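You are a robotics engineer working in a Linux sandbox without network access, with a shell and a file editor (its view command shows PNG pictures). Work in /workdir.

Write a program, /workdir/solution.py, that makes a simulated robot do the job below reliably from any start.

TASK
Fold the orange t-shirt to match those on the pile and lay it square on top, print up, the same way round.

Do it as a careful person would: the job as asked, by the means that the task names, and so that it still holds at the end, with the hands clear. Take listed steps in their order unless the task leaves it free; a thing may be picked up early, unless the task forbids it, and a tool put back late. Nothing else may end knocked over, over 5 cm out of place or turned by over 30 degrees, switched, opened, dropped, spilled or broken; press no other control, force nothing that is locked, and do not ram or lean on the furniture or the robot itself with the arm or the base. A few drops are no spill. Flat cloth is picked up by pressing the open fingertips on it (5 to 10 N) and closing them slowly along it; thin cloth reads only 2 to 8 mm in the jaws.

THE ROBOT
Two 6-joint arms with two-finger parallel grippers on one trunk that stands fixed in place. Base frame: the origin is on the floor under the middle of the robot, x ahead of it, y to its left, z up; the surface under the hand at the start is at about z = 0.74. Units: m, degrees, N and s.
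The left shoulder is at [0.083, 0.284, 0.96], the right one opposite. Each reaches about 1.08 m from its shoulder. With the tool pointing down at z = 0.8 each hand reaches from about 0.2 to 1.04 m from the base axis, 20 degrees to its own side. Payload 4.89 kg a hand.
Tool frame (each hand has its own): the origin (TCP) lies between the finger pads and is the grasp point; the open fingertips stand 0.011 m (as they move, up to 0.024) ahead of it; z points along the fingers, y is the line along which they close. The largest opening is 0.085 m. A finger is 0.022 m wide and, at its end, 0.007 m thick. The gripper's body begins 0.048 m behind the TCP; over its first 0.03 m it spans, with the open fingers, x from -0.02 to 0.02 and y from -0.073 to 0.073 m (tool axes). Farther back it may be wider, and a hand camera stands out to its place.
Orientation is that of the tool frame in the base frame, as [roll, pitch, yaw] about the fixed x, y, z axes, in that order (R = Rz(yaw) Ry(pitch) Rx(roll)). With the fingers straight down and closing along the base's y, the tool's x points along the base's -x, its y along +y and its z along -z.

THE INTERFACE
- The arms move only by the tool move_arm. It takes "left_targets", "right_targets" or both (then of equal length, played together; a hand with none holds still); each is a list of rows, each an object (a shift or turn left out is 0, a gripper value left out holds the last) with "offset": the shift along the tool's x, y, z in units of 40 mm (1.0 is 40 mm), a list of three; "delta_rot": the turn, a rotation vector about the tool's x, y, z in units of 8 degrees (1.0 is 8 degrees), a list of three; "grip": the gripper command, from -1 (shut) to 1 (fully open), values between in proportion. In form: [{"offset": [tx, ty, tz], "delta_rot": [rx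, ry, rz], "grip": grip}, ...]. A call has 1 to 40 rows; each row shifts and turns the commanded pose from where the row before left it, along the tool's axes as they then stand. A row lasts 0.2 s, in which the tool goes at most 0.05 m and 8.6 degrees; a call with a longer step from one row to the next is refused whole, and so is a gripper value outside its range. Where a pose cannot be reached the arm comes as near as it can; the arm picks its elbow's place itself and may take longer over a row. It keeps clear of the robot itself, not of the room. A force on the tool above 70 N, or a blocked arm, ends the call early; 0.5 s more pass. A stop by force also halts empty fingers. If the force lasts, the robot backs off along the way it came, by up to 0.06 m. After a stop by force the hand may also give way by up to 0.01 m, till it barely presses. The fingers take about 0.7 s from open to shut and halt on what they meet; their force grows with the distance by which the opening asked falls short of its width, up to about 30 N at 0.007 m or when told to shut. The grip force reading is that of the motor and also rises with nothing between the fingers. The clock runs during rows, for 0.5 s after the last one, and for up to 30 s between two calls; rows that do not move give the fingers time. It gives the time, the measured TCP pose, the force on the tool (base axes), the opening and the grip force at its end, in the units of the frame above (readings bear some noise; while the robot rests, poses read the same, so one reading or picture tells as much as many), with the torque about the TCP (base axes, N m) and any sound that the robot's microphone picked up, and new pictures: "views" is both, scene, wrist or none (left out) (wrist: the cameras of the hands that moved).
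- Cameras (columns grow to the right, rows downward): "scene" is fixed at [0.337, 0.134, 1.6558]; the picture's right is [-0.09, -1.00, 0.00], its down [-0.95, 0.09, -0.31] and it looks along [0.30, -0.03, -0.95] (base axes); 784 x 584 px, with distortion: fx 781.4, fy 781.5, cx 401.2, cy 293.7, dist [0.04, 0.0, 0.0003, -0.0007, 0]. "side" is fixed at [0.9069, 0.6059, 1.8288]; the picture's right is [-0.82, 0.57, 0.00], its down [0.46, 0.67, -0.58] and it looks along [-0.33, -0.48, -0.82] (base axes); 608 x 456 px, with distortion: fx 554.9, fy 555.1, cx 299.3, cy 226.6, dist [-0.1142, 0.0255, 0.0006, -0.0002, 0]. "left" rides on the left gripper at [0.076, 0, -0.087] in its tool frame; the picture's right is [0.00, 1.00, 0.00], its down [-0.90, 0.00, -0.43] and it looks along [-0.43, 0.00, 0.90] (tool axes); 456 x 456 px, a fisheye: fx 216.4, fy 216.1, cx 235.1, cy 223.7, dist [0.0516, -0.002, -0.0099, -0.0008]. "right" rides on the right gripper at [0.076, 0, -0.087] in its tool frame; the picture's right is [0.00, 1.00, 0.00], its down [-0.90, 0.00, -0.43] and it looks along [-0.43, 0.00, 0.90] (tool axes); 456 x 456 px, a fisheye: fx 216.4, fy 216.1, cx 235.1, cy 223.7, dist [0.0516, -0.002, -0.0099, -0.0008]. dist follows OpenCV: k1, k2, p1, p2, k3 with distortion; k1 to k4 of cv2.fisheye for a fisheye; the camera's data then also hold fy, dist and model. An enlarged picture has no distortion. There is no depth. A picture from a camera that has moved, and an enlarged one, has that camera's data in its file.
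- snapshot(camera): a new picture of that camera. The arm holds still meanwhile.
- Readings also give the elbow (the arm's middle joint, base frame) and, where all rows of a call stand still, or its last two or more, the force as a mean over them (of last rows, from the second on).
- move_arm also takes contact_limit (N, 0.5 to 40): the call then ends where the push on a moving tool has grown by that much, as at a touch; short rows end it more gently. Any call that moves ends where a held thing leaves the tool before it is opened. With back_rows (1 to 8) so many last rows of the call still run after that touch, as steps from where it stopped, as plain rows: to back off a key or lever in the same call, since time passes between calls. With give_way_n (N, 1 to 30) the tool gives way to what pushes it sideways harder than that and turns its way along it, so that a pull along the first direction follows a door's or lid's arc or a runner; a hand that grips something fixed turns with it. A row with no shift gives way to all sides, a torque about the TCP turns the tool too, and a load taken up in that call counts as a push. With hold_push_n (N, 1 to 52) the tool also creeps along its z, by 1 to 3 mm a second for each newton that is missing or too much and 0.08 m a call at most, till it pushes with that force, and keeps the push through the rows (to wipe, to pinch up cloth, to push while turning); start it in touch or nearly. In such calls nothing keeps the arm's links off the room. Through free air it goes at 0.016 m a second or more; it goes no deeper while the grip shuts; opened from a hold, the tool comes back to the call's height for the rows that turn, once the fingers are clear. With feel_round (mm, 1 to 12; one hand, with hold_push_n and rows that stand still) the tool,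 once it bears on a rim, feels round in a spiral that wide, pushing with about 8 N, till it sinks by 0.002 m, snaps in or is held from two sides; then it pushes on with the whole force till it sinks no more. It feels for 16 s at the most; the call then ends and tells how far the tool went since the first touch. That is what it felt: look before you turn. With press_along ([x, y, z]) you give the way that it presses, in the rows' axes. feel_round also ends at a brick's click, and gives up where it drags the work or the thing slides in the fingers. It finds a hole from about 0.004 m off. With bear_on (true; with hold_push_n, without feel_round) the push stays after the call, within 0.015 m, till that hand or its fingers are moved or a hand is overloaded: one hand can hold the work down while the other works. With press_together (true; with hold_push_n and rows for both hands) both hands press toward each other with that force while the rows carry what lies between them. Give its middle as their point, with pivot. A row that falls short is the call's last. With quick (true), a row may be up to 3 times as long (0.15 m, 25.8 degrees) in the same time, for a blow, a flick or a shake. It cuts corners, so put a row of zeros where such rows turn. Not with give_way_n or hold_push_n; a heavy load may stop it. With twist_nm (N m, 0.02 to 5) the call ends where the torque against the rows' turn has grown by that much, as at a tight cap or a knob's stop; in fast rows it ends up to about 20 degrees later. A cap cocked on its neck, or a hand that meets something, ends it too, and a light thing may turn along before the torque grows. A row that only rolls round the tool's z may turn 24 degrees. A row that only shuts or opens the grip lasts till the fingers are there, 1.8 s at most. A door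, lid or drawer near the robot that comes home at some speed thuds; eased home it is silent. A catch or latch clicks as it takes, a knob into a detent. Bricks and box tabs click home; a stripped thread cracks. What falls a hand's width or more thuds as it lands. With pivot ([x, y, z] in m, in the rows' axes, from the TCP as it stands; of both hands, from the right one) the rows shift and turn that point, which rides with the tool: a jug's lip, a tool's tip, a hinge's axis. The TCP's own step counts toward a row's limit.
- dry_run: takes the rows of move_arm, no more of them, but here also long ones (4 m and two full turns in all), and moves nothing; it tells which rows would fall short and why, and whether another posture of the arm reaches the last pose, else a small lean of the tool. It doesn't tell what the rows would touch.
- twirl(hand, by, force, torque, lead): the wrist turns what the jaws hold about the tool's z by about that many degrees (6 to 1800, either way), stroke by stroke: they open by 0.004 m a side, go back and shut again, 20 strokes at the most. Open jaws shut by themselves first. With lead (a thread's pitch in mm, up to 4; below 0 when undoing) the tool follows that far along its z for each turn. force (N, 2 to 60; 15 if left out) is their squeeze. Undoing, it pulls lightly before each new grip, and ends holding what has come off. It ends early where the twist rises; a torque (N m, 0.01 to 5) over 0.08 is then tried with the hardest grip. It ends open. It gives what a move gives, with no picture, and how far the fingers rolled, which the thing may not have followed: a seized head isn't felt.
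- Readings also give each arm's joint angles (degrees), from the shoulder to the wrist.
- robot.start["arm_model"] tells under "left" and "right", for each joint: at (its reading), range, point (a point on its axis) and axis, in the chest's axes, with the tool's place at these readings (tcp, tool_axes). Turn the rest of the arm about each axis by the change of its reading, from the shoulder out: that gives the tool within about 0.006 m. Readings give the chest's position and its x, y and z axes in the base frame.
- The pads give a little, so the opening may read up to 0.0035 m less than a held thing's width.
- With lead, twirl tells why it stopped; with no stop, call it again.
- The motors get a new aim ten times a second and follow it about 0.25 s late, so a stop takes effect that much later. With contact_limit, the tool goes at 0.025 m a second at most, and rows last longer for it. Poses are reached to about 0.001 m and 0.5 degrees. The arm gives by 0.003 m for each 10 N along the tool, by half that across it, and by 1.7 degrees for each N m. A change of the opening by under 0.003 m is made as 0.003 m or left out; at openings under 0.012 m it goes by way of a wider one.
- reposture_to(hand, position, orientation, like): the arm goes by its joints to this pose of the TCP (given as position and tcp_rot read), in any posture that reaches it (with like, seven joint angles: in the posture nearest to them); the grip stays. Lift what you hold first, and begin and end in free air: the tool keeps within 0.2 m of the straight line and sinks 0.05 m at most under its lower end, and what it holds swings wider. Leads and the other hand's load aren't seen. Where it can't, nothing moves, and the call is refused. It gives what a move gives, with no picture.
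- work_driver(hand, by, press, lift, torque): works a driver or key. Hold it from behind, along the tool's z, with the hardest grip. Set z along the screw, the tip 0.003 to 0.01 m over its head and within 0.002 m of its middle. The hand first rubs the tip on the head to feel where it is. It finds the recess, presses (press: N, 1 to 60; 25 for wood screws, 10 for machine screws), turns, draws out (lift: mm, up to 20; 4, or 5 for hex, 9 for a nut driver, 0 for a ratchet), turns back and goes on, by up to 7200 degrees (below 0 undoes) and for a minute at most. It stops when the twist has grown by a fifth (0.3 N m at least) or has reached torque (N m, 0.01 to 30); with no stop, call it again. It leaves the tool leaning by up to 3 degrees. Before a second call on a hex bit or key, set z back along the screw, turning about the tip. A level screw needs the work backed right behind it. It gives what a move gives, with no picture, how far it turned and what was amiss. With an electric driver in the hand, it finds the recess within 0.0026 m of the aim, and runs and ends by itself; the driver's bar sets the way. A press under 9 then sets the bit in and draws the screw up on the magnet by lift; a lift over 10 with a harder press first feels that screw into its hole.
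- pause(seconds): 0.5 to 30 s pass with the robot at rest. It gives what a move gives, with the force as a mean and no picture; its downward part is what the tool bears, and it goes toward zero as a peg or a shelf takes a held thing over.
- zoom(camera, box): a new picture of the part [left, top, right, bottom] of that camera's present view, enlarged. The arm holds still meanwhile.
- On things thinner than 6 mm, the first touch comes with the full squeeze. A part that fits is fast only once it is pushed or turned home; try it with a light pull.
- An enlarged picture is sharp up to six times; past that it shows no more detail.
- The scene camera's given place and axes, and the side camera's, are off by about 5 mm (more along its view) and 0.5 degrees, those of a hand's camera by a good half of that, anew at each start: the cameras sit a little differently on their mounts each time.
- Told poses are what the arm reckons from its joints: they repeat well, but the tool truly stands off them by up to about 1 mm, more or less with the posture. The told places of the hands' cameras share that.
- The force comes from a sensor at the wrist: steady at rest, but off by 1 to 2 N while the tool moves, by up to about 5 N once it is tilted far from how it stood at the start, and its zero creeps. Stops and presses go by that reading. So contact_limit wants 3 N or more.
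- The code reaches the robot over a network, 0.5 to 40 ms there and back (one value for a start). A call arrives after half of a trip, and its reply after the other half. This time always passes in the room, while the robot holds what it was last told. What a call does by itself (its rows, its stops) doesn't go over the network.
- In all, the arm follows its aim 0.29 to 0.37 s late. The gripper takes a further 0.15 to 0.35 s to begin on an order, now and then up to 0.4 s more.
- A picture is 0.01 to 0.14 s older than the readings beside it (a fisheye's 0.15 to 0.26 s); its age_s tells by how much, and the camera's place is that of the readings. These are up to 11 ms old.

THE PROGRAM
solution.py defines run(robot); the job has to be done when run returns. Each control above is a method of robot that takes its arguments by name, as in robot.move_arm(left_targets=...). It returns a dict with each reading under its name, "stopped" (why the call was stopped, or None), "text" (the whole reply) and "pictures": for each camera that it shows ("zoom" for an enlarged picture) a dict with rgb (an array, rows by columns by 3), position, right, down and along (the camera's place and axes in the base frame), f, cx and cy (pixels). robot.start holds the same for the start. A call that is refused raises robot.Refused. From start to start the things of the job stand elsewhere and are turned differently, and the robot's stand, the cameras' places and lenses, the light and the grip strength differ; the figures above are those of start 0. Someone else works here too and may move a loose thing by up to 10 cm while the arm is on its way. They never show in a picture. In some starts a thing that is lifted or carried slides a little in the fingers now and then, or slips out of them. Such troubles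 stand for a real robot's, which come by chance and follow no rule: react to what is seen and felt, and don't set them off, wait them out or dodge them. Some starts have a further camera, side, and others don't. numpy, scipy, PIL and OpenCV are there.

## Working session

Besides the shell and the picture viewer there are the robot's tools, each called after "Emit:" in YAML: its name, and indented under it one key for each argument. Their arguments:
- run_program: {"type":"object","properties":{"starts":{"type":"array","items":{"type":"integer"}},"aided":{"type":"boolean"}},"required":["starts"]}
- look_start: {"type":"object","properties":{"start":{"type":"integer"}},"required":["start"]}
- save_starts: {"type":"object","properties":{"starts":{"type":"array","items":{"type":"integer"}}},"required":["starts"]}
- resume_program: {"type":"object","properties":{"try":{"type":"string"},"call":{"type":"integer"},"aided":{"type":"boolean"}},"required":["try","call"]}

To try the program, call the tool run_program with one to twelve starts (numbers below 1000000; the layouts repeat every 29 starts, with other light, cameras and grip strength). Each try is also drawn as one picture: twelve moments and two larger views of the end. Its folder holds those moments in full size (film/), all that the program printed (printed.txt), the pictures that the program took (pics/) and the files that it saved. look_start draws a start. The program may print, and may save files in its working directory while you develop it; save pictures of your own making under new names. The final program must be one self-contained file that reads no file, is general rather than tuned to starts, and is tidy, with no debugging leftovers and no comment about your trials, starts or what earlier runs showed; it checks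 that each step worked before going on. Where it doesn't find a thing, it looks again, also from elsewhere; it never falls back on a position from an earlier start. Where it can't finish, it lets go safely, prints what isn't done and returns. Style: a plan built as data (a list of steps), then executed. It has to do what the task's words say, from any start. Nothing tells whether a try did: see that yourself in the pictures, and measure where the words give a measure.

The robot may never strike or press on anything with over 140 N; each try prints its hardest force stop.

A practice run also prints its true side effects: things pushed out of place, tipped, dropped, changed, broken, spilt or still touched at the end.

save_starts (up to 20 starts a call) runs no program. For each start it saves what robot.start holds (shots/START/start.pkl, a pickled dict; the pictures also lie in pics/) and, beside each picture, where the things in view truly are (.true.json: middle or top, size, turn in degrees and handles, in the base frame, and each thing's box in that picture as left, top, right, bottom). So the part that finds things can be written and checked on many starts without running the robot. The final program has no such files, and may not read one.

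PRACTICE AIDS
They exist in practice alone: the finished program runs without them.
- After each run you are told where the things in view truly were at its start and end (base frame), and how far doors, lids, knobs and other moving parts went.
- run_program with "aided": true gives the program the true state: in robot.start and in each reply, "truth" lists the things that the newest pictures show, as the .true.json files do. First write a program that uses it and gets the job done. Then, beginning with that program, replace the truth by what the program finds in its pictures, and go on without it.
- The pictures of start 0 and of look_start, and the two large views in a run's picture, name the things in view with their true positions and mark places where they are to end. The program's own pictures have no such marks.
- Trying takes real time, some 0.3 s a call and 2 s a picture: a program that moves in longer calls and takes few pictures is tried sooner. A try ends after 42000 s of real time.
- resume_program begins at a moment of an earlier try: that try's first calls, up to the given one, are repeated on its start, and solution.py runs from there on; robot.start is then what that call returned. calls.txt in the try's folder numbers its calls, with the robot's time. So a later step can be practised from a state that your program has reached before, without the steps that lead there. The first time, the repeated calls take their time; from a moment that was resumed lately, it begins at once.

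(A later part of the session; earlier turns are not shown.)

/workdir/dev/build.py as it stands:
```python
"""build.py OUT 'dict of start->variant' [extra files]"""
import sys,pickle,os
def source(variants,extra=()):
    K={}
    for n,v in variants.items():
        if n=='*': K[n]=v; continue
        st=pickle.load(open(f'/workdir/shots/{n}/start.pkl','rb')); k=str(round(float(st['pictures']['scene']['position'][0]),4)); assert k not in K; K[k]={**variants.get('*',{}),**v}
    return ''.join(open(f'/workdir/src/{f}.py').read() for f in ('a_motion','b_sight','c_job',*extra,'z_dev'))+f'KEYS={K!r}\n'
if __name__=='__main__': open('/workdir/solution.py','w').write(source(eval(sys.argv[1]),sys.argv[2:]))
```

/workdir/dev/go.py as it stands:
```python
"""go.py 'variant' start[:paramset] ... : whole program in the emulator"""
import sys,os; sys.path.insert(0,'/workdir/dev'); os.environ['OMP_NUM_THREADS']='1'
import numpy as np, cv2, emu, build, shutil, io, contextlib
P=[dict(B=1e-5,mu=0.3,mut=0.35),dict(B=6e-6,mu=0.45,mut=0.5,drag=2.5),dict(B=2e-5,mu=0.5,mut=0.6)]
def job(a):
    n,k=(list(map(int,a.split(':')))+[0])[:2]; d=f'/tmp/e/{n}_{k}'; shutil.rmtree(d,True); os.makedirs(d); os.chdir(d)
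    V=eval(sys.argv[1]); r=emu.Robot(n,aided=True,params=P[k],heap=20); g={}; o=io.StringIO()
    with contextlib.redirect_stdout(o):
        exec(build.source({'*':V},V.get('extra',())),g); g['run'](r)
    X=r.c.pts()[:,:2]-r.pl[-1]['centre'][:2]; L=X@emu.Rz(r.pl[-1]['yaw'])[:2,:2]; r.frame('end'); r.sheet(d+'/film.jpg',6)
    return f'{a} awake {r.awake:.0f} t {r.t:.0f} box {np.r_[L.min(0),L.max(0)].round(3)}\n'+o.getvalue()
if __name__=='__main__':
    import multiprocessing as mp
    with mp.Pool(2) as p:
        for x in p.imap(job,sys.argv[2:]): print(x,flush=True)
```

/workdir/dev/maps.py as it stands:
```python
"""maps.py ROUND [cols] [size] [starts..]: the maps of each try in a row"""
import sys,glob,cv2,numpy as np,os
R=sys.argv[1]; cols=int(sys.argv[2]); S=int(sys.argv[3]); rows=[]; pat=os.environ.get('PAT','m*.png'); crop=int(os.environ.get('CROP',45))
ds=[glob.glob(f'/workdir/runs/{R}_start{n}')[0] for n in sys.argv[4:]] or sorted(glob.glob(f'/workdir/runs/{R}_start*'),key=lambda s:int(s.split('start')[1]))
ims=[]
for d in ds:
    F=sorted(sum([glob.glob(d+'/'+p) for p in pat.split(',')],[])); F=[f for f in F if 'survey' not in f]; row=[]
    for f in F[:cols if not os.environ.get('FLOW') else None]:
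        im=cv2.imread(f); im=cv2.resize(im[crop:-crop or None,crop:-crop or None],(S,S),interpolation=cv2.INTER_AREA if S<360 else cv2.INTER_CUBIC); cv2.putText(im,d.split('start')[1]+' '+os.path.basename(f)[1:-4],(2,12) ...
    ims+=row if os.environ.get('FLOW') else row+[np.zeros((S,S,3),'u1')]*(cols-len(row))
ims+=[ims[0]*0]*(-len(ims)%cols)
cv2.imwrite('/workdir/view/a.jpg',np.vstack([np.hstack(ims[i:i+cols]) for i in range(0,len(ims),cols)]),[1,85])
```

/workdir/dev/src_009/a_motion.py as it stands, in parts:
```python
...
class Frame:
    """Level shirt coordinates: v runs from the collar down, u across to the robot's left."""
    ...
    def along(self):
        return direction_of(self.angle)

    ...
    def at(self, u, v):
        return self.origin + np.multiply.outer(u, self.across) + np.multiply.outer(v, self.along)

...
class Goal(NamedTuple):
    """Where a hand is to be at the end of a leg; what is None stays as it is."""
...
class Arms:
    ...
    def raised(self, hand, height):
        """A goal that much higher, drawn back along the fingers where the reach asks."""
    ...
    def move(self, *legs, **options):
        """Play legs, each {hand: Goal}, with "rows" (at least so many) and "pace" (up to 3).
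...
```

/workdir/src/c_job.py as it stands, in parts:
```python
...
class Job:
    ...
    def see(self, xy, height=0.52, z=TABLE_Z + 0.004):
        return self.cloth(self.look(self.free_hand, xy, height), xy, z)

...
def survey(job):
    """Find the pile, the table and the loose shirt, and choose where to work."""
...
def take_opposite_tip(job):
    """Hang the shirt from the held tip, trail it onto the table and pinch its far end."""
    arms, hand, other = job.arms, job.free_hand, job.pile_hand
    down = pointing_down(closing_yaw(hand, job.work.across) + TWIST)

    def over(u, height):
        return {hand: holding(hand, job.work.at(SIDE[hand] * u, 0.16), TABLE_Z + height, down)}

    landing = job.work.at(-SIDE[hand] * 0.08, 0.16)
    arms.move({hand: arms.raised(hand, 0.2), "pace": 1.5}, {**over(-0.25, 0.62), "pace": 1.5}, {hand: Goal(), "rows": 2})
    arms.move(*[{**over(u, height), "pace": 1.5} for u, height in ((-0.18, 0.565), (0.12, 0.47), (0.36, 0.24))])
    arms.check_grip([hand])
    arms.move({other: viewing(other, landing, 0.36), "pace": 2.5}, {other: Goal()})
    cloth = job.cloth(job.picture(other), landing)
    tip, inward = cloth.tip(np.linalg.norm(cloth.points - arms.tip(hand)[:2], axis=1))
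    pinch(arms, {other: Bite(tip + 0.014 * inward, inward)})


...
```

View /tmp/e/4_1/film.jpg

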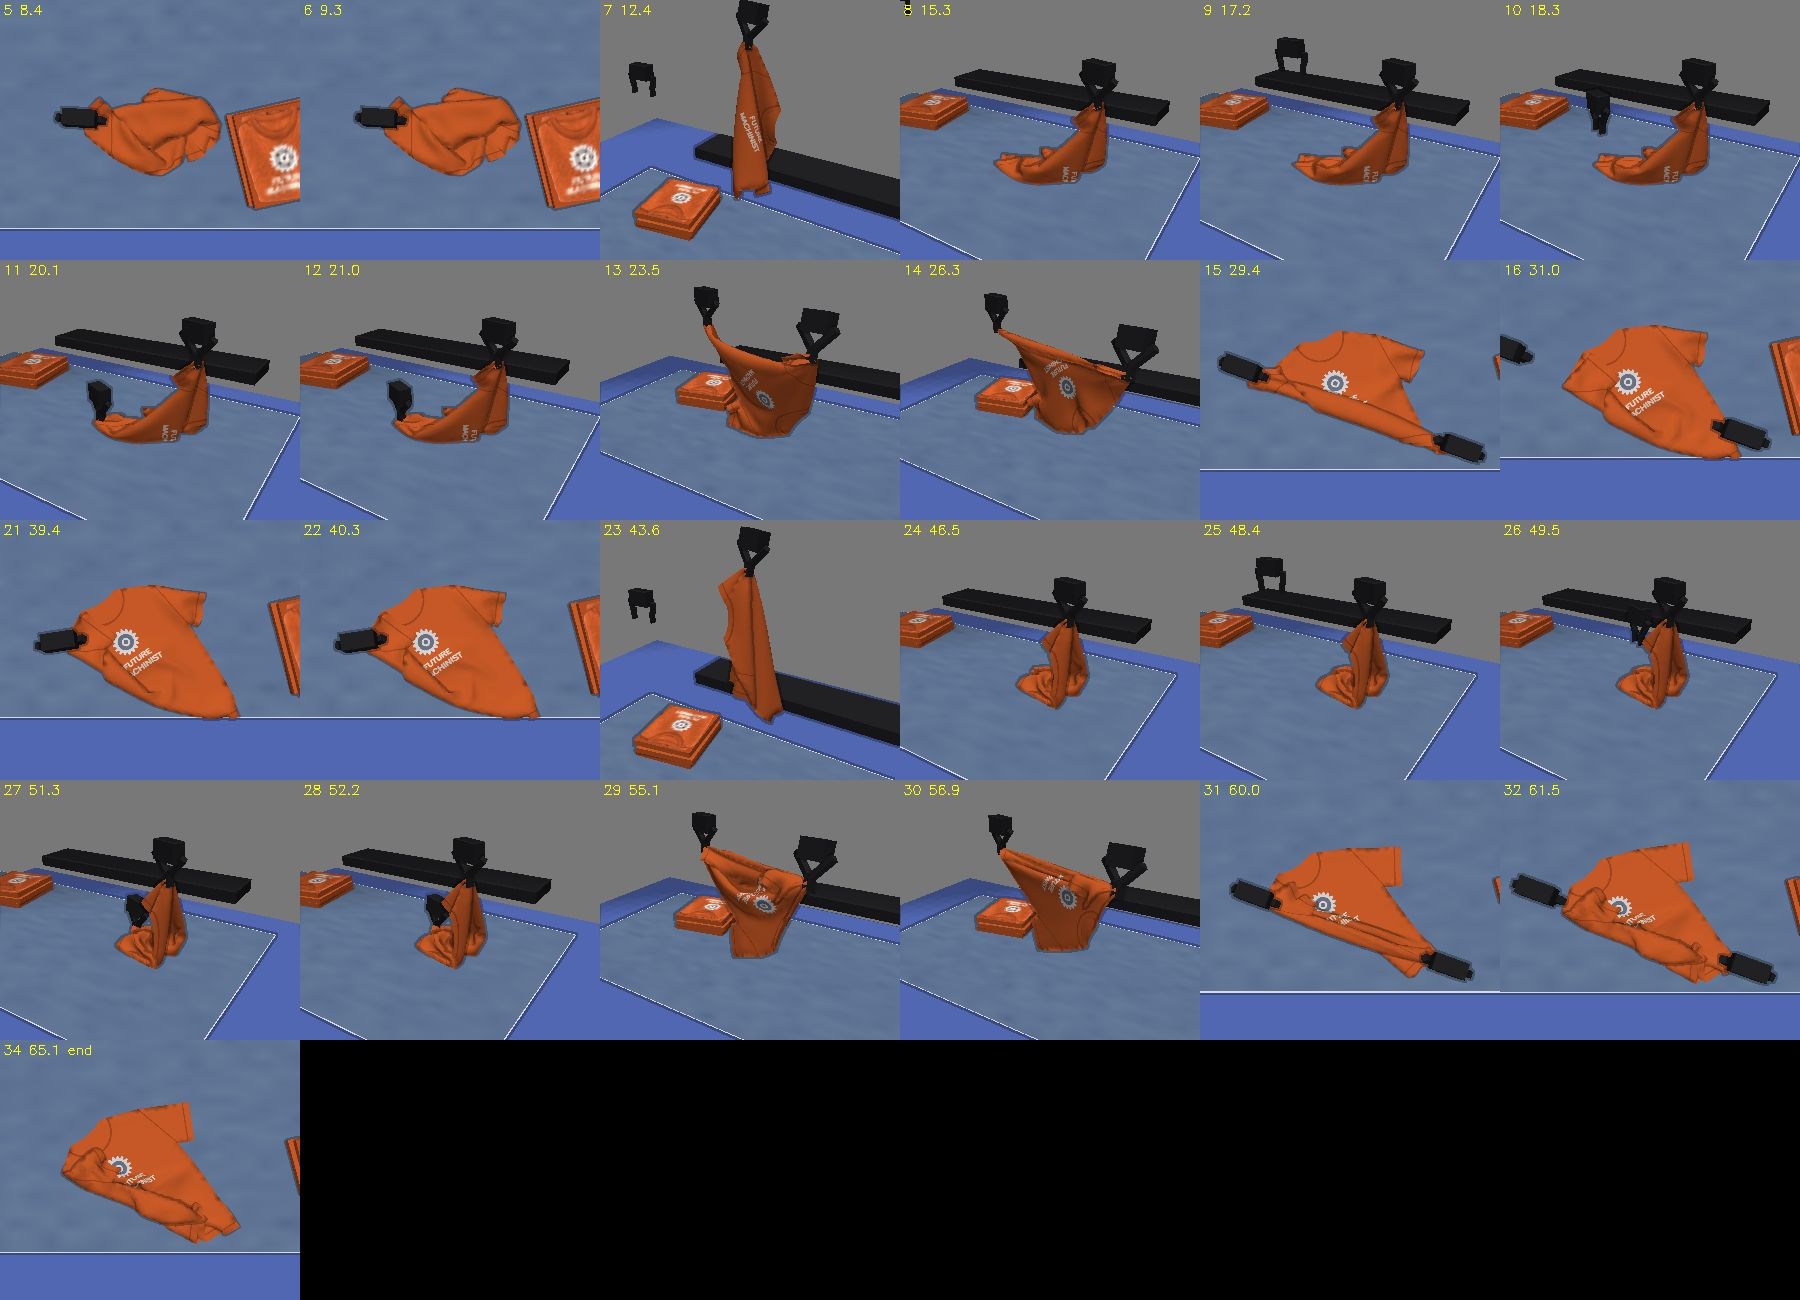

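```bash
cd /workdir; python3 - <<'E'
s=open('src/c_job.py').read()
s=s.replace('''    arms.move({hand: arms.raised(hand, 0.2), "pace": 1.5}, {**over(-0.25, 0.62), "pace": 1.5}, {hand: Goal(), "rows": 2})
    arms.move(*[{**over(u, height), "pace": 1.5} for u, height in ((-0.18, 0.565), (0.12, 0.47), (0.36, 0.24))])
''','''    arms.move({hand: arms.raised(hand, 0.2)}, over(-0.25, 0.62))
    arms.move(over(-0.19, 0.56), over(0.1, 0.47), over(0.37, 0.24))
''')
open('src/c_job.py','w').write(s)
open('src/emuflat.py','w').write('''

def place(job):
    survey(job); c=job.robot.r.c; w=job.work; up=V.get('up')
    fr=Frame(w.at(0,0.42),w.angle+180) if up else w
    s=np.sign(fr.along[0])*(1 if up else -1)
    xy=fr.at(s*c.uv[:,0],c.uv[:,1]); z=0.003+c.face*0.00125*(1 if up else -1)
    c.x[:,:2]=xy-[0.6,0]; c.x[:,2]=z; c.v[:]=0; job.robot.r.calm=0; job.shirt=fr; job.pulls=0
    job.seen=job.see(w.at(0,.22)); return V['first']
''')
s=open('dev/go.py').read()
s=s.replace("n,k=(list(map(int,a.split(':')))+[0])[:2]; d=f'/tmp/e/{n}_{k}'","n,k,*x=a.split(':'); n,k=int(n),int(k); d=f'/tmp/e/{n}_{k}'+''.join(x).replace('=','').replace(',','_')").replace("V=eval(sys.argv[1]);","V={**eval(sys.argv[1]),**eval(f'dict({\"\".join(x)})')};")
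open('dev/go.py','w').write(s)
E
time python3 dev/go.py "dict(setbacks=0,extra=('v1','emuflat'),survey='place',first='lay it flat',stop='open_sleeves')" 4:1:up=1,HOLD_U=.135 4:1:up=1,HOLD_U=.165 4:1:up=1,HOLD_U=.195 4:1:up=0,HOLD_U=.135 4:1:up=0,HOLD_U=.165 4:1:up=0,HOLD_U=.195; python3 - <<'E'
import cv2,glob,numpy as np
I=[cv2.imread(f) for f in sorted(glob.glob('/tmp/e/4_1up*/film.jpg'))]
def tiles(im): return [im[r:r+260,c:c+300] for r in range(0,im.shape[0],260) for c in range(0,1800,300) if im[r:r+260,c:c+300].max()>30]
cv2.imwrite('/workdir/view/a.jpg',np.vstack([np.hstack(tiles(i)[-6:]) for i in I]))
E
```

```text
4:1:up=1,HOLD_U=.135 awake 12 t 24 box [-0.669 -0.069 -0.218  0.45 ]
Couldn't see that it lies flat: the shirt doesn't lie flat.
Not done: see that it lies flat, open the sleeves, fold the sleeves in, fold the corners in, fold the hem up, take the folded shirt, lay it on the pile, check the pile.

4:1:up=1,HOLD_U=.165 awake 12 t 22 box [-0.744 -0.069 -0.195  0.454]

4:1:up=1,HOLD_U=.195 awake 11 t 23 box [-0.74  -0.055 -0.193  0.461]
Couldn't see that it lies flat: the shirt doesn't lie flat.
Not done: see that it lies flat, open the sleeves, fold the sleeves in, fold the corners in, fold the hem up, take the folded shirt, lay it on the pile, check the pile.

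4:1:up=0,HOLD_U=.135 awake 12 t 23 box [-0.739 -0.057 -0.188  0.467]

4:1:up=0,HOLD_U=.165 awake 12 t 23 box [-0.72  -0.061 -0.186  0.456]

4:1:up=0,HOLD_U=.195 awake 12 t 24 box [-0.737 -0.053 -0.188  0.47 ]
Couldn't see that it lies flat: the shirt doesn't lie flat.
Not done: see that it lies flat, open the sleeves, fold the sleeves in, fold the corners in, fold the hem up, take the folded shirt, lay it on the pile, check the pile.

real	1m8.315s
user	2m8.904s
sys	0m0.632s
```

View /workdir/view/a.jpg

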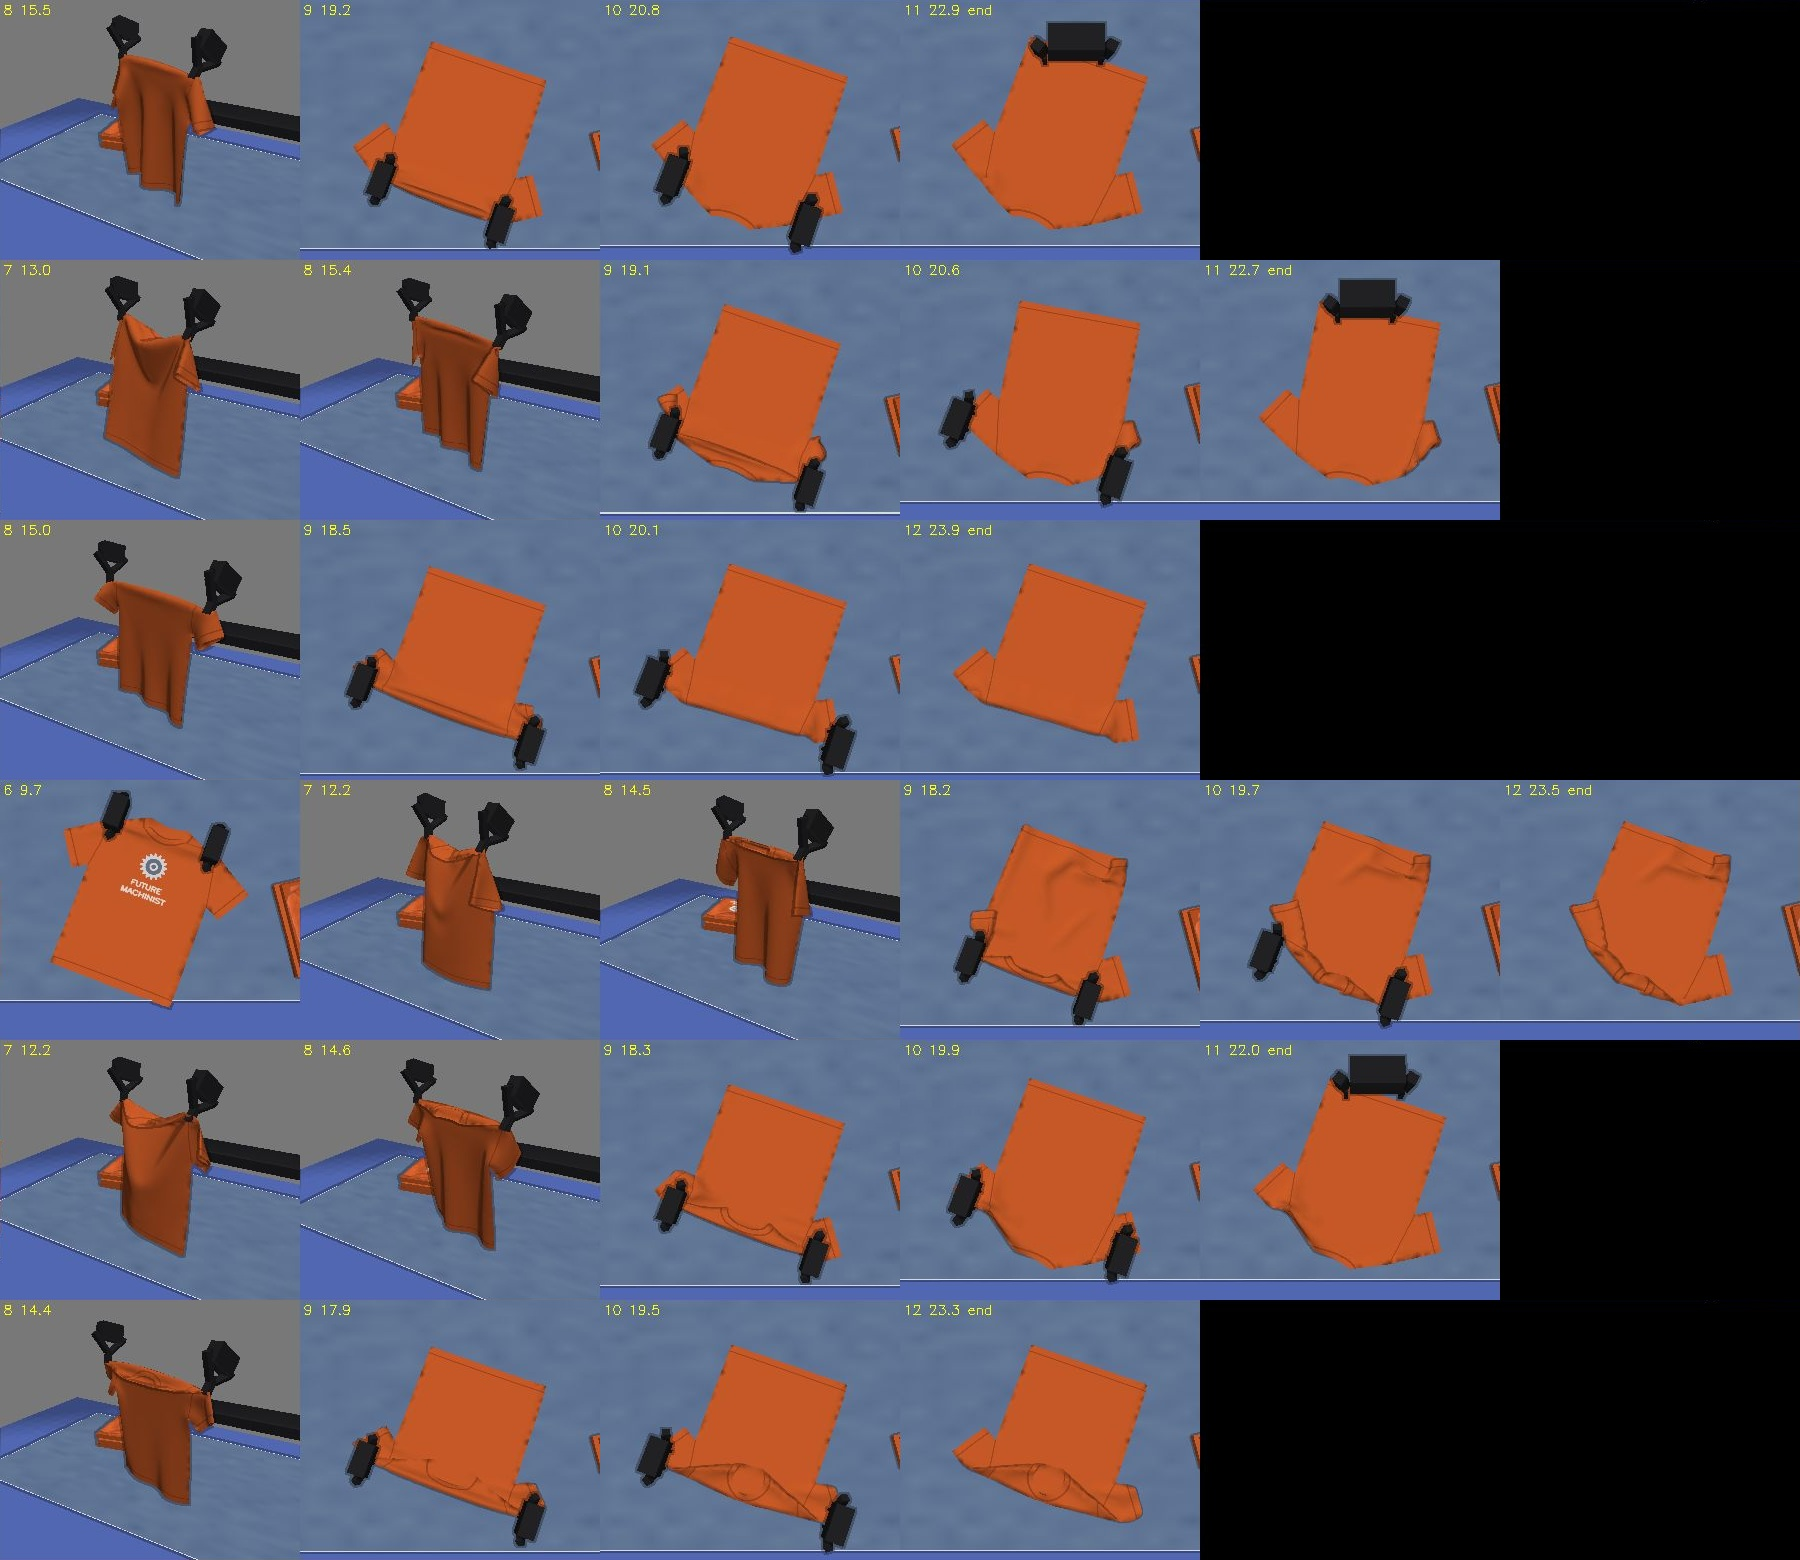

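```bash
cd /workdir; sed -i 's/^P=\[\(.*\)\]$/P=[\1,dict(B=3.5e-6,mu=0.45,mut=0.5,drag=2.5,damp=1.0)]/' dev/go.py; time python3 dev/go.py "dict(setbacks=0,extra=('v1','emuflat'),survey='place',first='see that it lies flat')" 4:1 6:3; python3 - <<'E'
import cv2,glob,numpy as np
I=[cv2.imread(f'/tmp/e/{k}/film.jpg') for k in ('4_1','6_3')]
cv2.imwrite('/workdir/view/a.jpg',cv2.resize(np.vstack(I),None,fx=.8,fy=.8,interpolation=cv2.INTER_AREA))
E
```

```text
4:1 awake 24 t 53 box [-0.153 -0.05   0.126  0.191]
The shirt is folded and lies on the pile.

6:3 awake 14 t 37 box [-0.521 -0.361 -0.242 -0.082]
Couldn't take the folded shirt: the folded shirt isn't the size of those on the pile.
Not done: take the folded shirt, lay it on the pile, check the pile.

real	0m53.845s
user	1m19.491s
sys	0m0.289s
```

View /workdir/view/a.jpg

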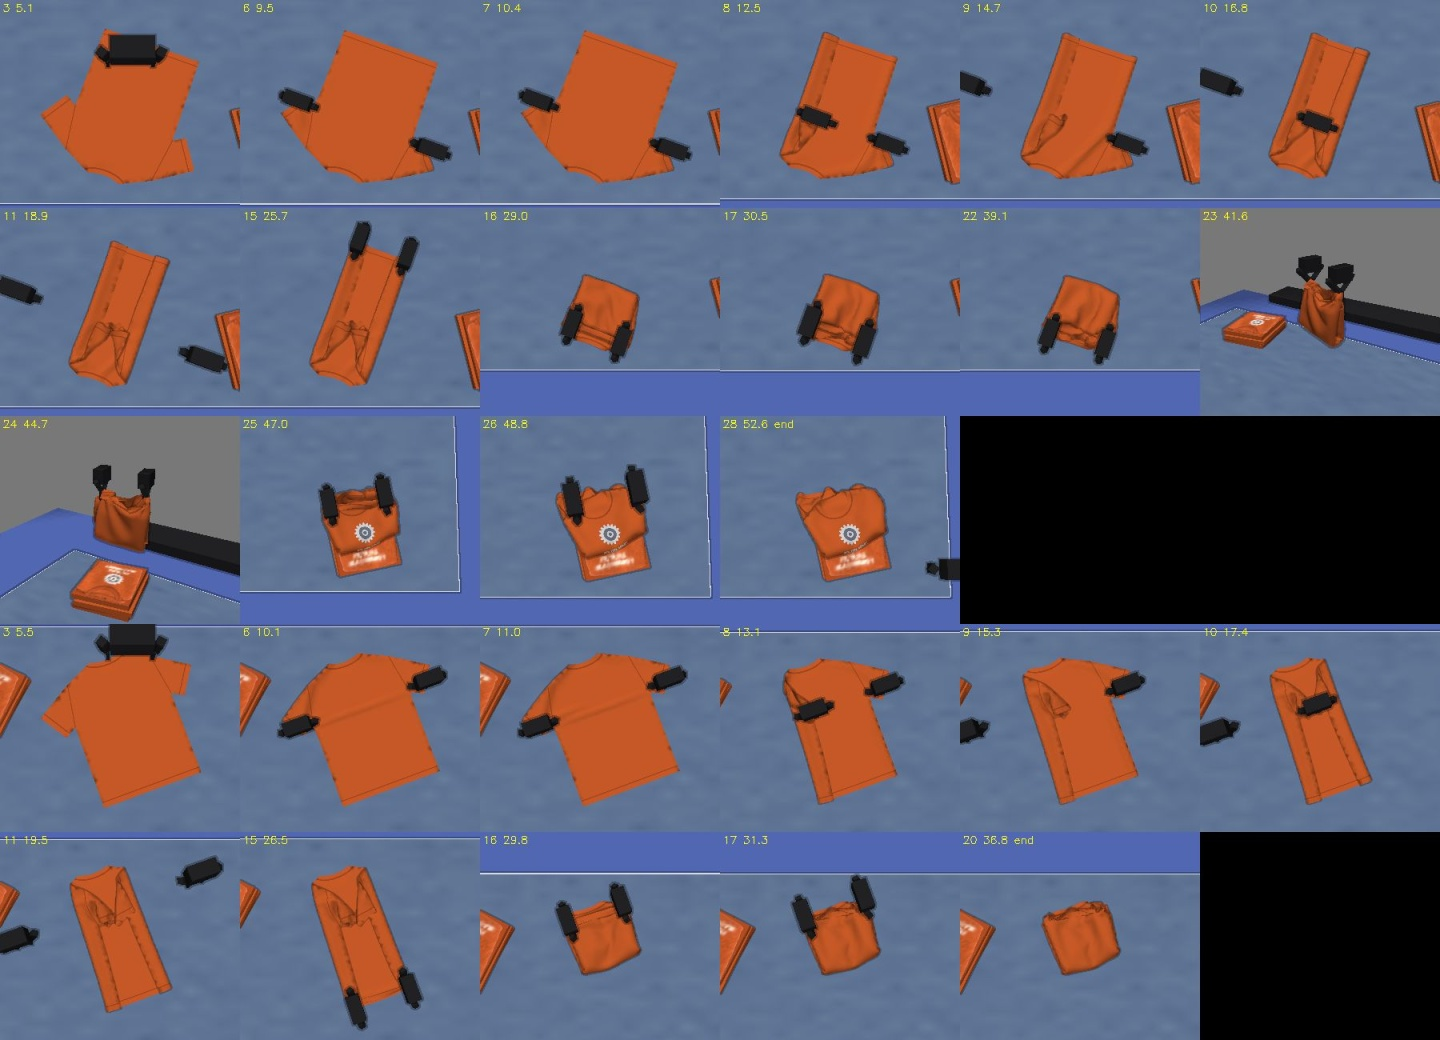

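```bash
cd /workdir; sed -i 's/^TWIST, WAY, HOLD_U, SLEEVE_V = .*/TWIST, WAY, HOLD_U, SLEEVE_V = 0, 1, 0.155, 0.18/' src/c_job.py; python3 dev/build.py "{'*':dict(setbacks=2,tmax=165,SIZE_TOLERANCE=0.2,lenient=('evenly',),views=('stack',),side=('stack',)), 0:dict(DEEP='a',HOLD_U=.135),4:dict(DEEP='b'),5:dict(DEEP='c',HOLD_U=.17),6:dict(DEEP='a'),9:dict(DEEP='b',WAY=-1,HOLD_U=.17),13:dict(DEEP='c',HOLD_U=.135,TWIST=50),16:dict(DEEP='a',HOLD_U=.17,TWIST=50),19:dict(DEEP='b',HOLD_U=.17,TWIST=-50),21:dict(DEEP='c',WAY=-1),24:dict(DEEP='c',TWIST=-50),26:dict(DEEP='b',HOLD_U=.135,TWIST=50),28:dict(DEEP='a',WAY=-1,HOLD_U=.17,TWIST=-50)}" v1
```

```text
(no output)
```

Emit:
run_program:
  starts: [0,4,5,6,9,13,16,19,21,24,26,28]
  aided: true

```text
start 0: the program ran to its end; ended at 167 s after 73 calls; force stops 0; side effects: none; picture: runs/010_start0/film.png
truly, at the start (base frame, m): orange t-shirt middle [0.629, 0.073, 0.766], its own corners (two of the hem, then the upper outer ends) [[0.57, 0.067, 0.746], [0.609, 0.104, 0.742], [0.629, 0.038, 0.741], [0.67, 0.213, 0.747]], the middle of its top edge [0.679, 0.098, 0.742], 21% lying open; folded orange t-shirt middle [0.668, -0.303, 0.792], turned -117.0 degrees; folded orange t-shirt middle [0.674, -0.298, 0.771], turned -116.0 degrees; folded orange t-shirt middle [0.667, -0.3, 0.75], turned -118.0 degrees
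truly, at the end (base frame, m): orange t-shirt middle [0.665, 0.191, 0.744], its own corners (two of the hem, then the upper outer ends) [[0.953, 0.224, 0.753], [0.806, -0.063, 0.75], [0.461, 0.015, 0.757], [0.625, 0.378, 0.741]], the middle of its top edge [0.478, 0.292, 0.742], 88% lying open
Couldn't open the sleeves: stopped in row 3 (right hand): the held thing left the tool; the commanded pose is now the measured one.
Couldn't lay it flat: no cloth in the right hand.

start 4: the program ran to its end; ended at 143 s after 66 calls; force stops 0; side effects: none; picture: runs/010_start4/film.png
truly, at the start (base frame, m): orange t-shirt middle [0.617, 0.024, 0.766], its own corners (two of the hem, then the upper outer ends) [[0.562, 0.0, 0.746], [0.588, 0.047, 0.742], [0.627, -0.009, 0.741], [0.614, 0.17, 0.747]], the middle of its top edge [0.657, 0.063, 0.742], 20% lying open; folded orange t-shirt middle [0.536, -0.309, 0.792], turned -78.0 degrees; folded orange t-shirt middle [0.542, -0.297, 0.771], turned -77.0 degrees; folded orange t-shirt middle [0.538, -0.305, 0.75], turned -79.0 degrees
truly, at the end (base frame, m): orange t-shirt middle [0.635, 0.173, 0.745], its own corners (two of the hem, then the upper outer ends) [[0.922, 0.233, 0.751], [0.805, -0.075, 0.748], [0.455, -0.02, 0.741], [0.621, 0.411, 0.742]], the middle of its top edge [0.468, 0.239, 0.742], 87% lying open; folded orange t-shirt middle [0.536, -0.309, 0.792], turned -78.0 degrees; folded orange t-shirt middle [0.542, -0.297, 0.771], turned -77.0 degrees
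Couldn't find its shoulders: the shirt's shoulders don't lie open.
Couldn't see that it lies flat: the shirt doesn't lie flat.
Couldn't see that it lies flat: the shirt doesn't lie flat.
Not done: see that it lies flat, open the sleeves, fold the sleeves in, fold the corners in, fold the hem up, take the folded shirt, lay it on the pile, check the pile.

start 5: the program ran to its end; ended at 137 s after 67 calls; force stops 0; side effects: none; picture: runs/010_start5/film.png
truly, at the start (base frame, m): orange t-shirt middle [0.58, -0.025, 0.766], its own corners (two of the hem, then the upper outer ends) [[0.529, -0.057, 0.746], [0.548, -0.006, 0.742], [0.595, -0.057, 0.741], [0.555, 0.119, 0.747]], the middle of its top edge [0.613, 0.019, 0.742], 20% lying open; folded orange t-shirt middle [0.619, -0.285, 0.792], turned -74.0 degrees; folded orange t-shirt middle [0.624, -0.274, 0.771], turned -73.0 degrees; folded orange t-shirt middle [0.62, -0.28, 0.75], turned -75.0 degrees
truly, at the end (base frame, m): orange t-shirt middle [0.771, 0.175, 0.747], its own corners (two of the hem, then the upper outer ends) [[0.644, 0.138, 0.749], [0.76, -0.097, 0.749], [0.594, 0.07, 0.741], [0.847, 0.444, 0.759]], the middle of its top edge [0.697, 0.327, 0.742], 52% lying open
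Couldn't find its shoulders: the shirt's shoulders don't lie open.
Couldn't find its shoulders: the shirt's shoulders don't lie open.
Couldn't find its shoulders: the shirt's shoulders don't lie open.
Not done: find its shoulders, lay it flat, see that it lies flat, open the sleeves, fold the sleeves in, fold the corners in, fold the hem up, take the folded shirt, lay it on the pile, check the pile.

start 6: the program ran to its end; ended at 131 s after 68 calls; force stops 0; side effects: none; picture: runs/010_start6/film.png
truly, at the start (base frame, m): orange t-shirt middle [0.735, -0.163, 0.766], its own corners (two of the hem, then the upper outer ends) [[0.789, -0.138, 0.746], [0.765, -0.186, 0.742], [0.724, -0.13, 0.741], [0.743, -0.309, 0.747]], the middle of its top edge [0.696, -0.203, 0.742], 21% lying open; folded orange t-shirt middle [0.69, 0.235, 0.792], turned 64.0 degrees; folded orange t-shirt middle [0.685, 0.23, 0.771], turned 65.0 degrees; folded orange t-shirt middle [0.692, 0.232, 0.75], turned 62.0 degrees
truly, at the end (base frame, m): orange t-shirt middle [0.508, -0.278, 0.746], its own corners (two of the hem, then the upper outer ends) [[0.61, -0.184, 0.75], [0.338, -0.033, 0.742], [0.647, -0.109, 0.741], [0.547, -0.548, 0.767]], the middle of its top edge [0.652, -0.391, 0.745], 56% lying open
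Couldn't find its shoulders: the shirt's shoulders don't lie open.
Couldn't find its shoulders: the shirt's shoulders don't lie open.
Couldn't find its shoulders: the shirt's shoulders don't lie open.
Not done: find its shoulders, lay it flat, see that it lies flat, open the sleeves, fold the sleeves in, fold the corners in, fold the hem up, take the folded shirt, lay it on the pile, check the pile.

start 9: the program ran to its end; ended at 174 s after 78 calls; force stops 0; side effects: none; picture: runs/010_start9/film.png
truly, at the start (base frame, m): orange t-shirt middle [0.636, 0.003, 0.766], its own corners (two of the hem, then the upper outer ends) [[0.58, -0.018, 0.746], [0.609, 0.028, 0.742], [0.645, -0.031, 0.741], [0.64, 0.149, 0.747]], the middle of its top edge [0.678, 0.04, 0.742], 20% lying open; folded orange t-shirt middle [0.687, -0.28, 0.792], turned -65.0 degrees; folded orange t-shirt middle [0.69, -0.274, 0.771], turned -64.0 degrees; folded orange t-shirt middle [0.688, -0.282, 0.75], turned -67.0 degrees
truly, at the end (base frame, m): orange t-shirt middle [0.634, 0.265, 0.749], its own corners (two of the hem, then the upper outer ends) [[0.895, 0.297, 0.761], [0.825, 0.164, 0.755], [0.571, 0.211, 0.767], [0.591, 0.34, 0.782]], the middle of its top edge [0.439, 0.333, 0.742], 55% lying open
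Couldn't see that it lies flat: the shirt doesn't lie flat.
Couldn't see that it lies flat: the shirt doesn't lie flat.

start 13: the program ran to its end; ended at 139 s after 66 calls; force stops 0; side effects: none; picture: runs/010_start13/film.png
truly, at the start (base frame, m): orange t-shirt middle [0.755, -0.04, 0.766], its own corners (two of the hem, then the upper outer ends) [[0.815, -0.031, 0.746], [0.777, -0.07, 0.742], [0.754, -0.005, 0.741], [0.72, -0.182, 0.747]], the middle of its top edge [0.707, -0.067, 0.742], 20% lying open; folded orange t-shirt middle [0.657, 0.411, 0.792], turned 86.0 degrees; folded orange t-shirt middle [0.653, 0.408, 0.771], turned 87.0 degrees; folded orange t-shirt middle [0.659, 0.416, 0.75], turned 85.0 degrees
truly, at the end (base frame, m): orange t-shirt middle [0.65, -0.15, 0.748], its own corners (two of the hem, then the upper outer ends) [[0.378, -0.216, 0.742], [0.532, 0.093, 0.751], [0.666, 0.001, 0.778], [0.711, -0.304, 0.741]], the middle of its top edge [0.835, -0.166, 0.742], 70% lying open; folded orange t-shirt middle [0.657, 0.411, 0.792], turned 86.0 degrees; folded orange t-shirt middle [0.653, 0.408, 0.771], turned 87.0 degrees
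Couldn't find its shoulders: the shirt's shoulders don't lie open.
Couldn't open the sleeves: stopped in row 3 (left hand): the held thing left the tool; the commanded pose is now the measured one.
Couldn't lay it flat: no cloth in the left hand.
Not done: lay it flat, see that it lies flat, open the sleeves, fold the sleeves in, fold the corners in, fold the hem up, take the folded shirt, lay it on the pile, check the pile.

start 16: the program ran to its end; ended at 177 s after 76 calls; force stops 0; side effects: none; picture: runs/010_start16/film.png
truly, at the start (base frame, m): orange t-shirt middle [0.531, 0.047, 0.766], its own corners (two of the hem, then the upper outer ends) [[0.479, 0.017, 0.746], [0.499, 0.067, 0.742], [0.545, 0.015, 0.741], [0.51, 0.191, 0.747]], the middle of its top edge [0.566, 0.09, 0.742], 21% lying open; folded orange t-shirt middle [0.602, -0.209, 0.792], turned -100.0 degrees; folded orange t-shirt middle [0.607, -0.212, 0.771], turned -99.0 degrees; folded orange t-shirt middle [0.601, -0.218, 0.75], turned -102.0 degrees
truly, at the end (base frame, m): orange t-shirt middle [0.641, 0.275, 0.749], its own corners (two of the hem, then the upper outer ends) [[0.9, 0.276, 0.747], [0.829, 0.127, 0.763], [0.555, 0.217, 0.75], [0.638, 0.361, 0.776]], the middle of its top edge [0.453, 0.36, 0.744], 54% lying open
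Couldn't see that it lies flat: the shirt doesn't lie flat.
Couldn't see that it lies flat: the shirt doesn't lie flat.

start 19: the program ran to its end; ended at 163 s after 77 calls; force stops 0; side effects: none; picture: runs/010_start19/film.png
truly, at the start (base frame, m): orange t-shirt middle [0.724, -0.078, 0.766], its own corners (two of the hem, then the upper outer ends) [[0.784, -0.075, 0.746], [0.743, -0.11, 0.742], [0.727, -0.043, 0.741], [0.675, -0.216, 0.747]], the middle of its top edge [0.673, -0.1, 0.742], 21% lying open; folded orange t-shirt middle [0.684, 0.288, 0.792], turned 83.0 degrees; folded orange t-shirt middle [0.679, 0.288, 0.771], turned 84.0 degrees; folded orange t-shirt middle [0.685, 0.295, 0.75], turned 82.0 degrees
truly, at the end (base frame, m): orange t-shirt middle [0.511, -0.205, 0.747], its own corners (two of the hem, then the upper outer ends) [[0.673, -0.134, 0.742], [0.379, -0.029, 0.741], [0.589, -0.027, 0.748], [0.557, -0.486, 0.763]], the middle of its top edge [0.632, -0.297, 0.742], 49% lying open
Couldn't find its shoulders: the shirt's shoulders don't lie open.
Couldn't find its shoulders: the shirt's shoulders don't lie open.
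Couldn't find its shoulders: the shirt's shoulders don't lie open.
Not done: find its shoulders, lay it flat, see that it lies flat, open the sleeves, fold the sleeves in, fold the corners in, fold the hem up, take the folded shirt, lay it on the pile, check the pile.

start 21: the program ran to its end; ended at 144 s after 69 calls; force stops 0; side effects: none; picture: runs/010_start21/film.png
truly, at the start (base frame, m): orange t-shirt middle [0.779, -0.101, 0.766], its own corners (two of the hem, then the upper outer ends) [[0.831, -0.071, 0.746], [0.811, -0.12, 0.742], [0.765, -0.069, 0.741], [0.8, -0.245, 0.747]], the middle of its top edge [0.745, -0.144, 0.742], 21% lying open; folded orange t-shirt middle [0.7, 0.32, 0.792], turned 105.0 degrees; folded orange t-shirt middle [0.695, 0.309, 0.771], turned 106.0 degrees; folded orange t-shirt middle [0.698, 0.316, 0.75], turned 103.0 degrees
truly, at the end (base frame, m): orange t-shirt middle [0.702, -0.122, 0.747], its own corners (two of the hem, then the upper outer ends) [[0.602, -0.126, 0.742], [0.658, 0.154, 0.747], [0.484, -0.06, 0.741], [0.903, -0.344, 0.742]], the middle of its top edge [0.636, -0.286, 0.742], 62% lying open
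Couldn't find its shoulders: the shirt's shoulders don't lie open.
Couldn't find its shoulders: the shirt's shoulders don't lie open.
Couldn't find its shoulders: the shirt's shoulders don't lie open.
Not done: find its shoulders, lay it flat, see that it lies flat, open the sleeves, fold the sleeves in, fold the corners in, fold the hem up, take the folded shirt, lay it on the pile, check the pile.

start 24: the program ran to its end; ended at 175 s after 80 calls; force stops 0; side effects: none; picture: runs/010_start24/film.png
truly, at the start (base frame, m): orange t-shirt middle [0.631, 0.002, 0.766], its own corners (two of the hem, then the upper outer ends) [[0.571, 0.003, 0.746], [0.614, 0.035, 0.742], [0.627, -0.033, 0.741], [0.688, 0.136, 0.747]], the middle of its top edge [0.683, 0.021, 0.742], 21% lying open; folded orange t-shirt middle [0.591, -0.357, 0.792], turned -76.0 degrees; folded orange t-shirt middle [0.596, -0.346, 0.771], turned -75.0 degrees; folded orange t-shirt middle [0.593, -0.353, 0.75], turned -78.0 degrees
truly, at the end (base frame, m): orange t-shirt middle [0.527, 0.183, 0.753], its own corners (two of the hem, then the upper outer ends) [[0.427, 0.306, 0.757], [0.397, 0.161, 0.75], [0.524, 0.096, 0.751], [0.574, 0.256, 0.761]], the middle of its top edge [0.418, 0.22, 0.742], 29% lying open

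start 26: the program ran to its end; ended at 135 s after 64 calls; force stops 0; side effects: none; picture: runs/010_start26/film.png
truly, at the start (base frame, m): orange t-shirt middle [0.556, 0.1, 0.766], its own corners (two of the hem, then the upper outer ends) [[0.51, 0.061, 0.746], [0.521, 0.114, 0.742], [0.575, 0.071, 0.741], [0.511, 0.239, 0.747]], the middle of its top edge [0.583, 0.148, 0.742], 20% lying open; folded orange t-shirt middle [0.593, -0.257, 0.792], turned -64.0 degrees; folded orange t-shirt middle [0.596, -0.251, 0.771], turned -63.0 degrees; folded orange t-shirt middle [0.594, -0.259, 0.75], turned -66.0 degrees
truly, at the end (base frame, m): orange t-shirt middle [0.77, 0.214, 0.747], its own corners (two of the hem, then the upper outer ends) [[0.632, 0.148, 0.742], [0.734, -0.091, 0.742], [0.558, 0.215, 0.754], [0.85, 0.429, 0.742]], the middle of its top edge [0.771, 0.398, 0.742], 55% lying open
Couldn't see that it lies flat: the shirt doesn't lie flat.
Couldn't lay it flat: a shoulder isn't to be seen.
Couldn't find its shoulders: the shirt's shoulders don't lie open.
Not done: find its shoulders, lay it flat, see that it lies flat, open the sleeves, fold the sleeves in, fold the corners in, fold the hem up, take the folded shirt, lay it on the pile, check the pile.

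start 28: the program ran to its end; ended at 164 s after 78 calls; force stops 0; side effects: none; picture: runs/010_start28/film.png
truly, at the start (base frame, m): orange t-shirt middle [0.662, 0.147, 0.766], its own corners (two of the hem, then the upper outer ends) [[0.603, 0.136, 0.746], [0.639, 0.176, 0.742], [0.665, 0.112, 0.741], [0.691, 0.29, 0.747]], the middle of its top edge [0.709, 0.176, 0.742], 20% lying open; folded orange t-shirt middle [0.653, -0.3, 0.792], turned -83.0 degrees; folded orange t-shirt middle [0.66, -0.289, 0.771], turned -82.0 degrees; folded orange t-shirt middle [0.655, -0.297, 0.75], turned -85.0 degrees
truly, at the end (base frame, m): orange t-shirt middle [0.594, 0.188, 0.746], its own corners (two of the hem, then the upper outer ends) [[0.733, 0.112, 0.757], [0.471, -0.088, 0.744], [0.751, 0.046, 0.746], [0.593, 0.472, 0.753]], the middle of its top edge [0.695, 0.318, 0.742], 55% lying open
Couldn't find its shoulders: the shirt's shoulders don't lie open.
Couldn't find its shoulders: the shirt's shoulders don't lie open.
Couldn't find its shoulders: the shirt's shoulders don't lie open.
Not done: find its shoulders, lay it flat, see that it lies flat, open the sleeves, fold the sleeves in, fold the corners in, fold the hem up, take the folded shirt, lay it on the pile, check the pile.
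```

```bash
cd /workdir; PAT='m*opposite*.png,m*find*.png,m*check_flat.png,m*fold*.png,m*bundle.png' python3 dev/maps.py 010 8 235 0 4 9 13 16 24 26
```

```text
(no output)
```

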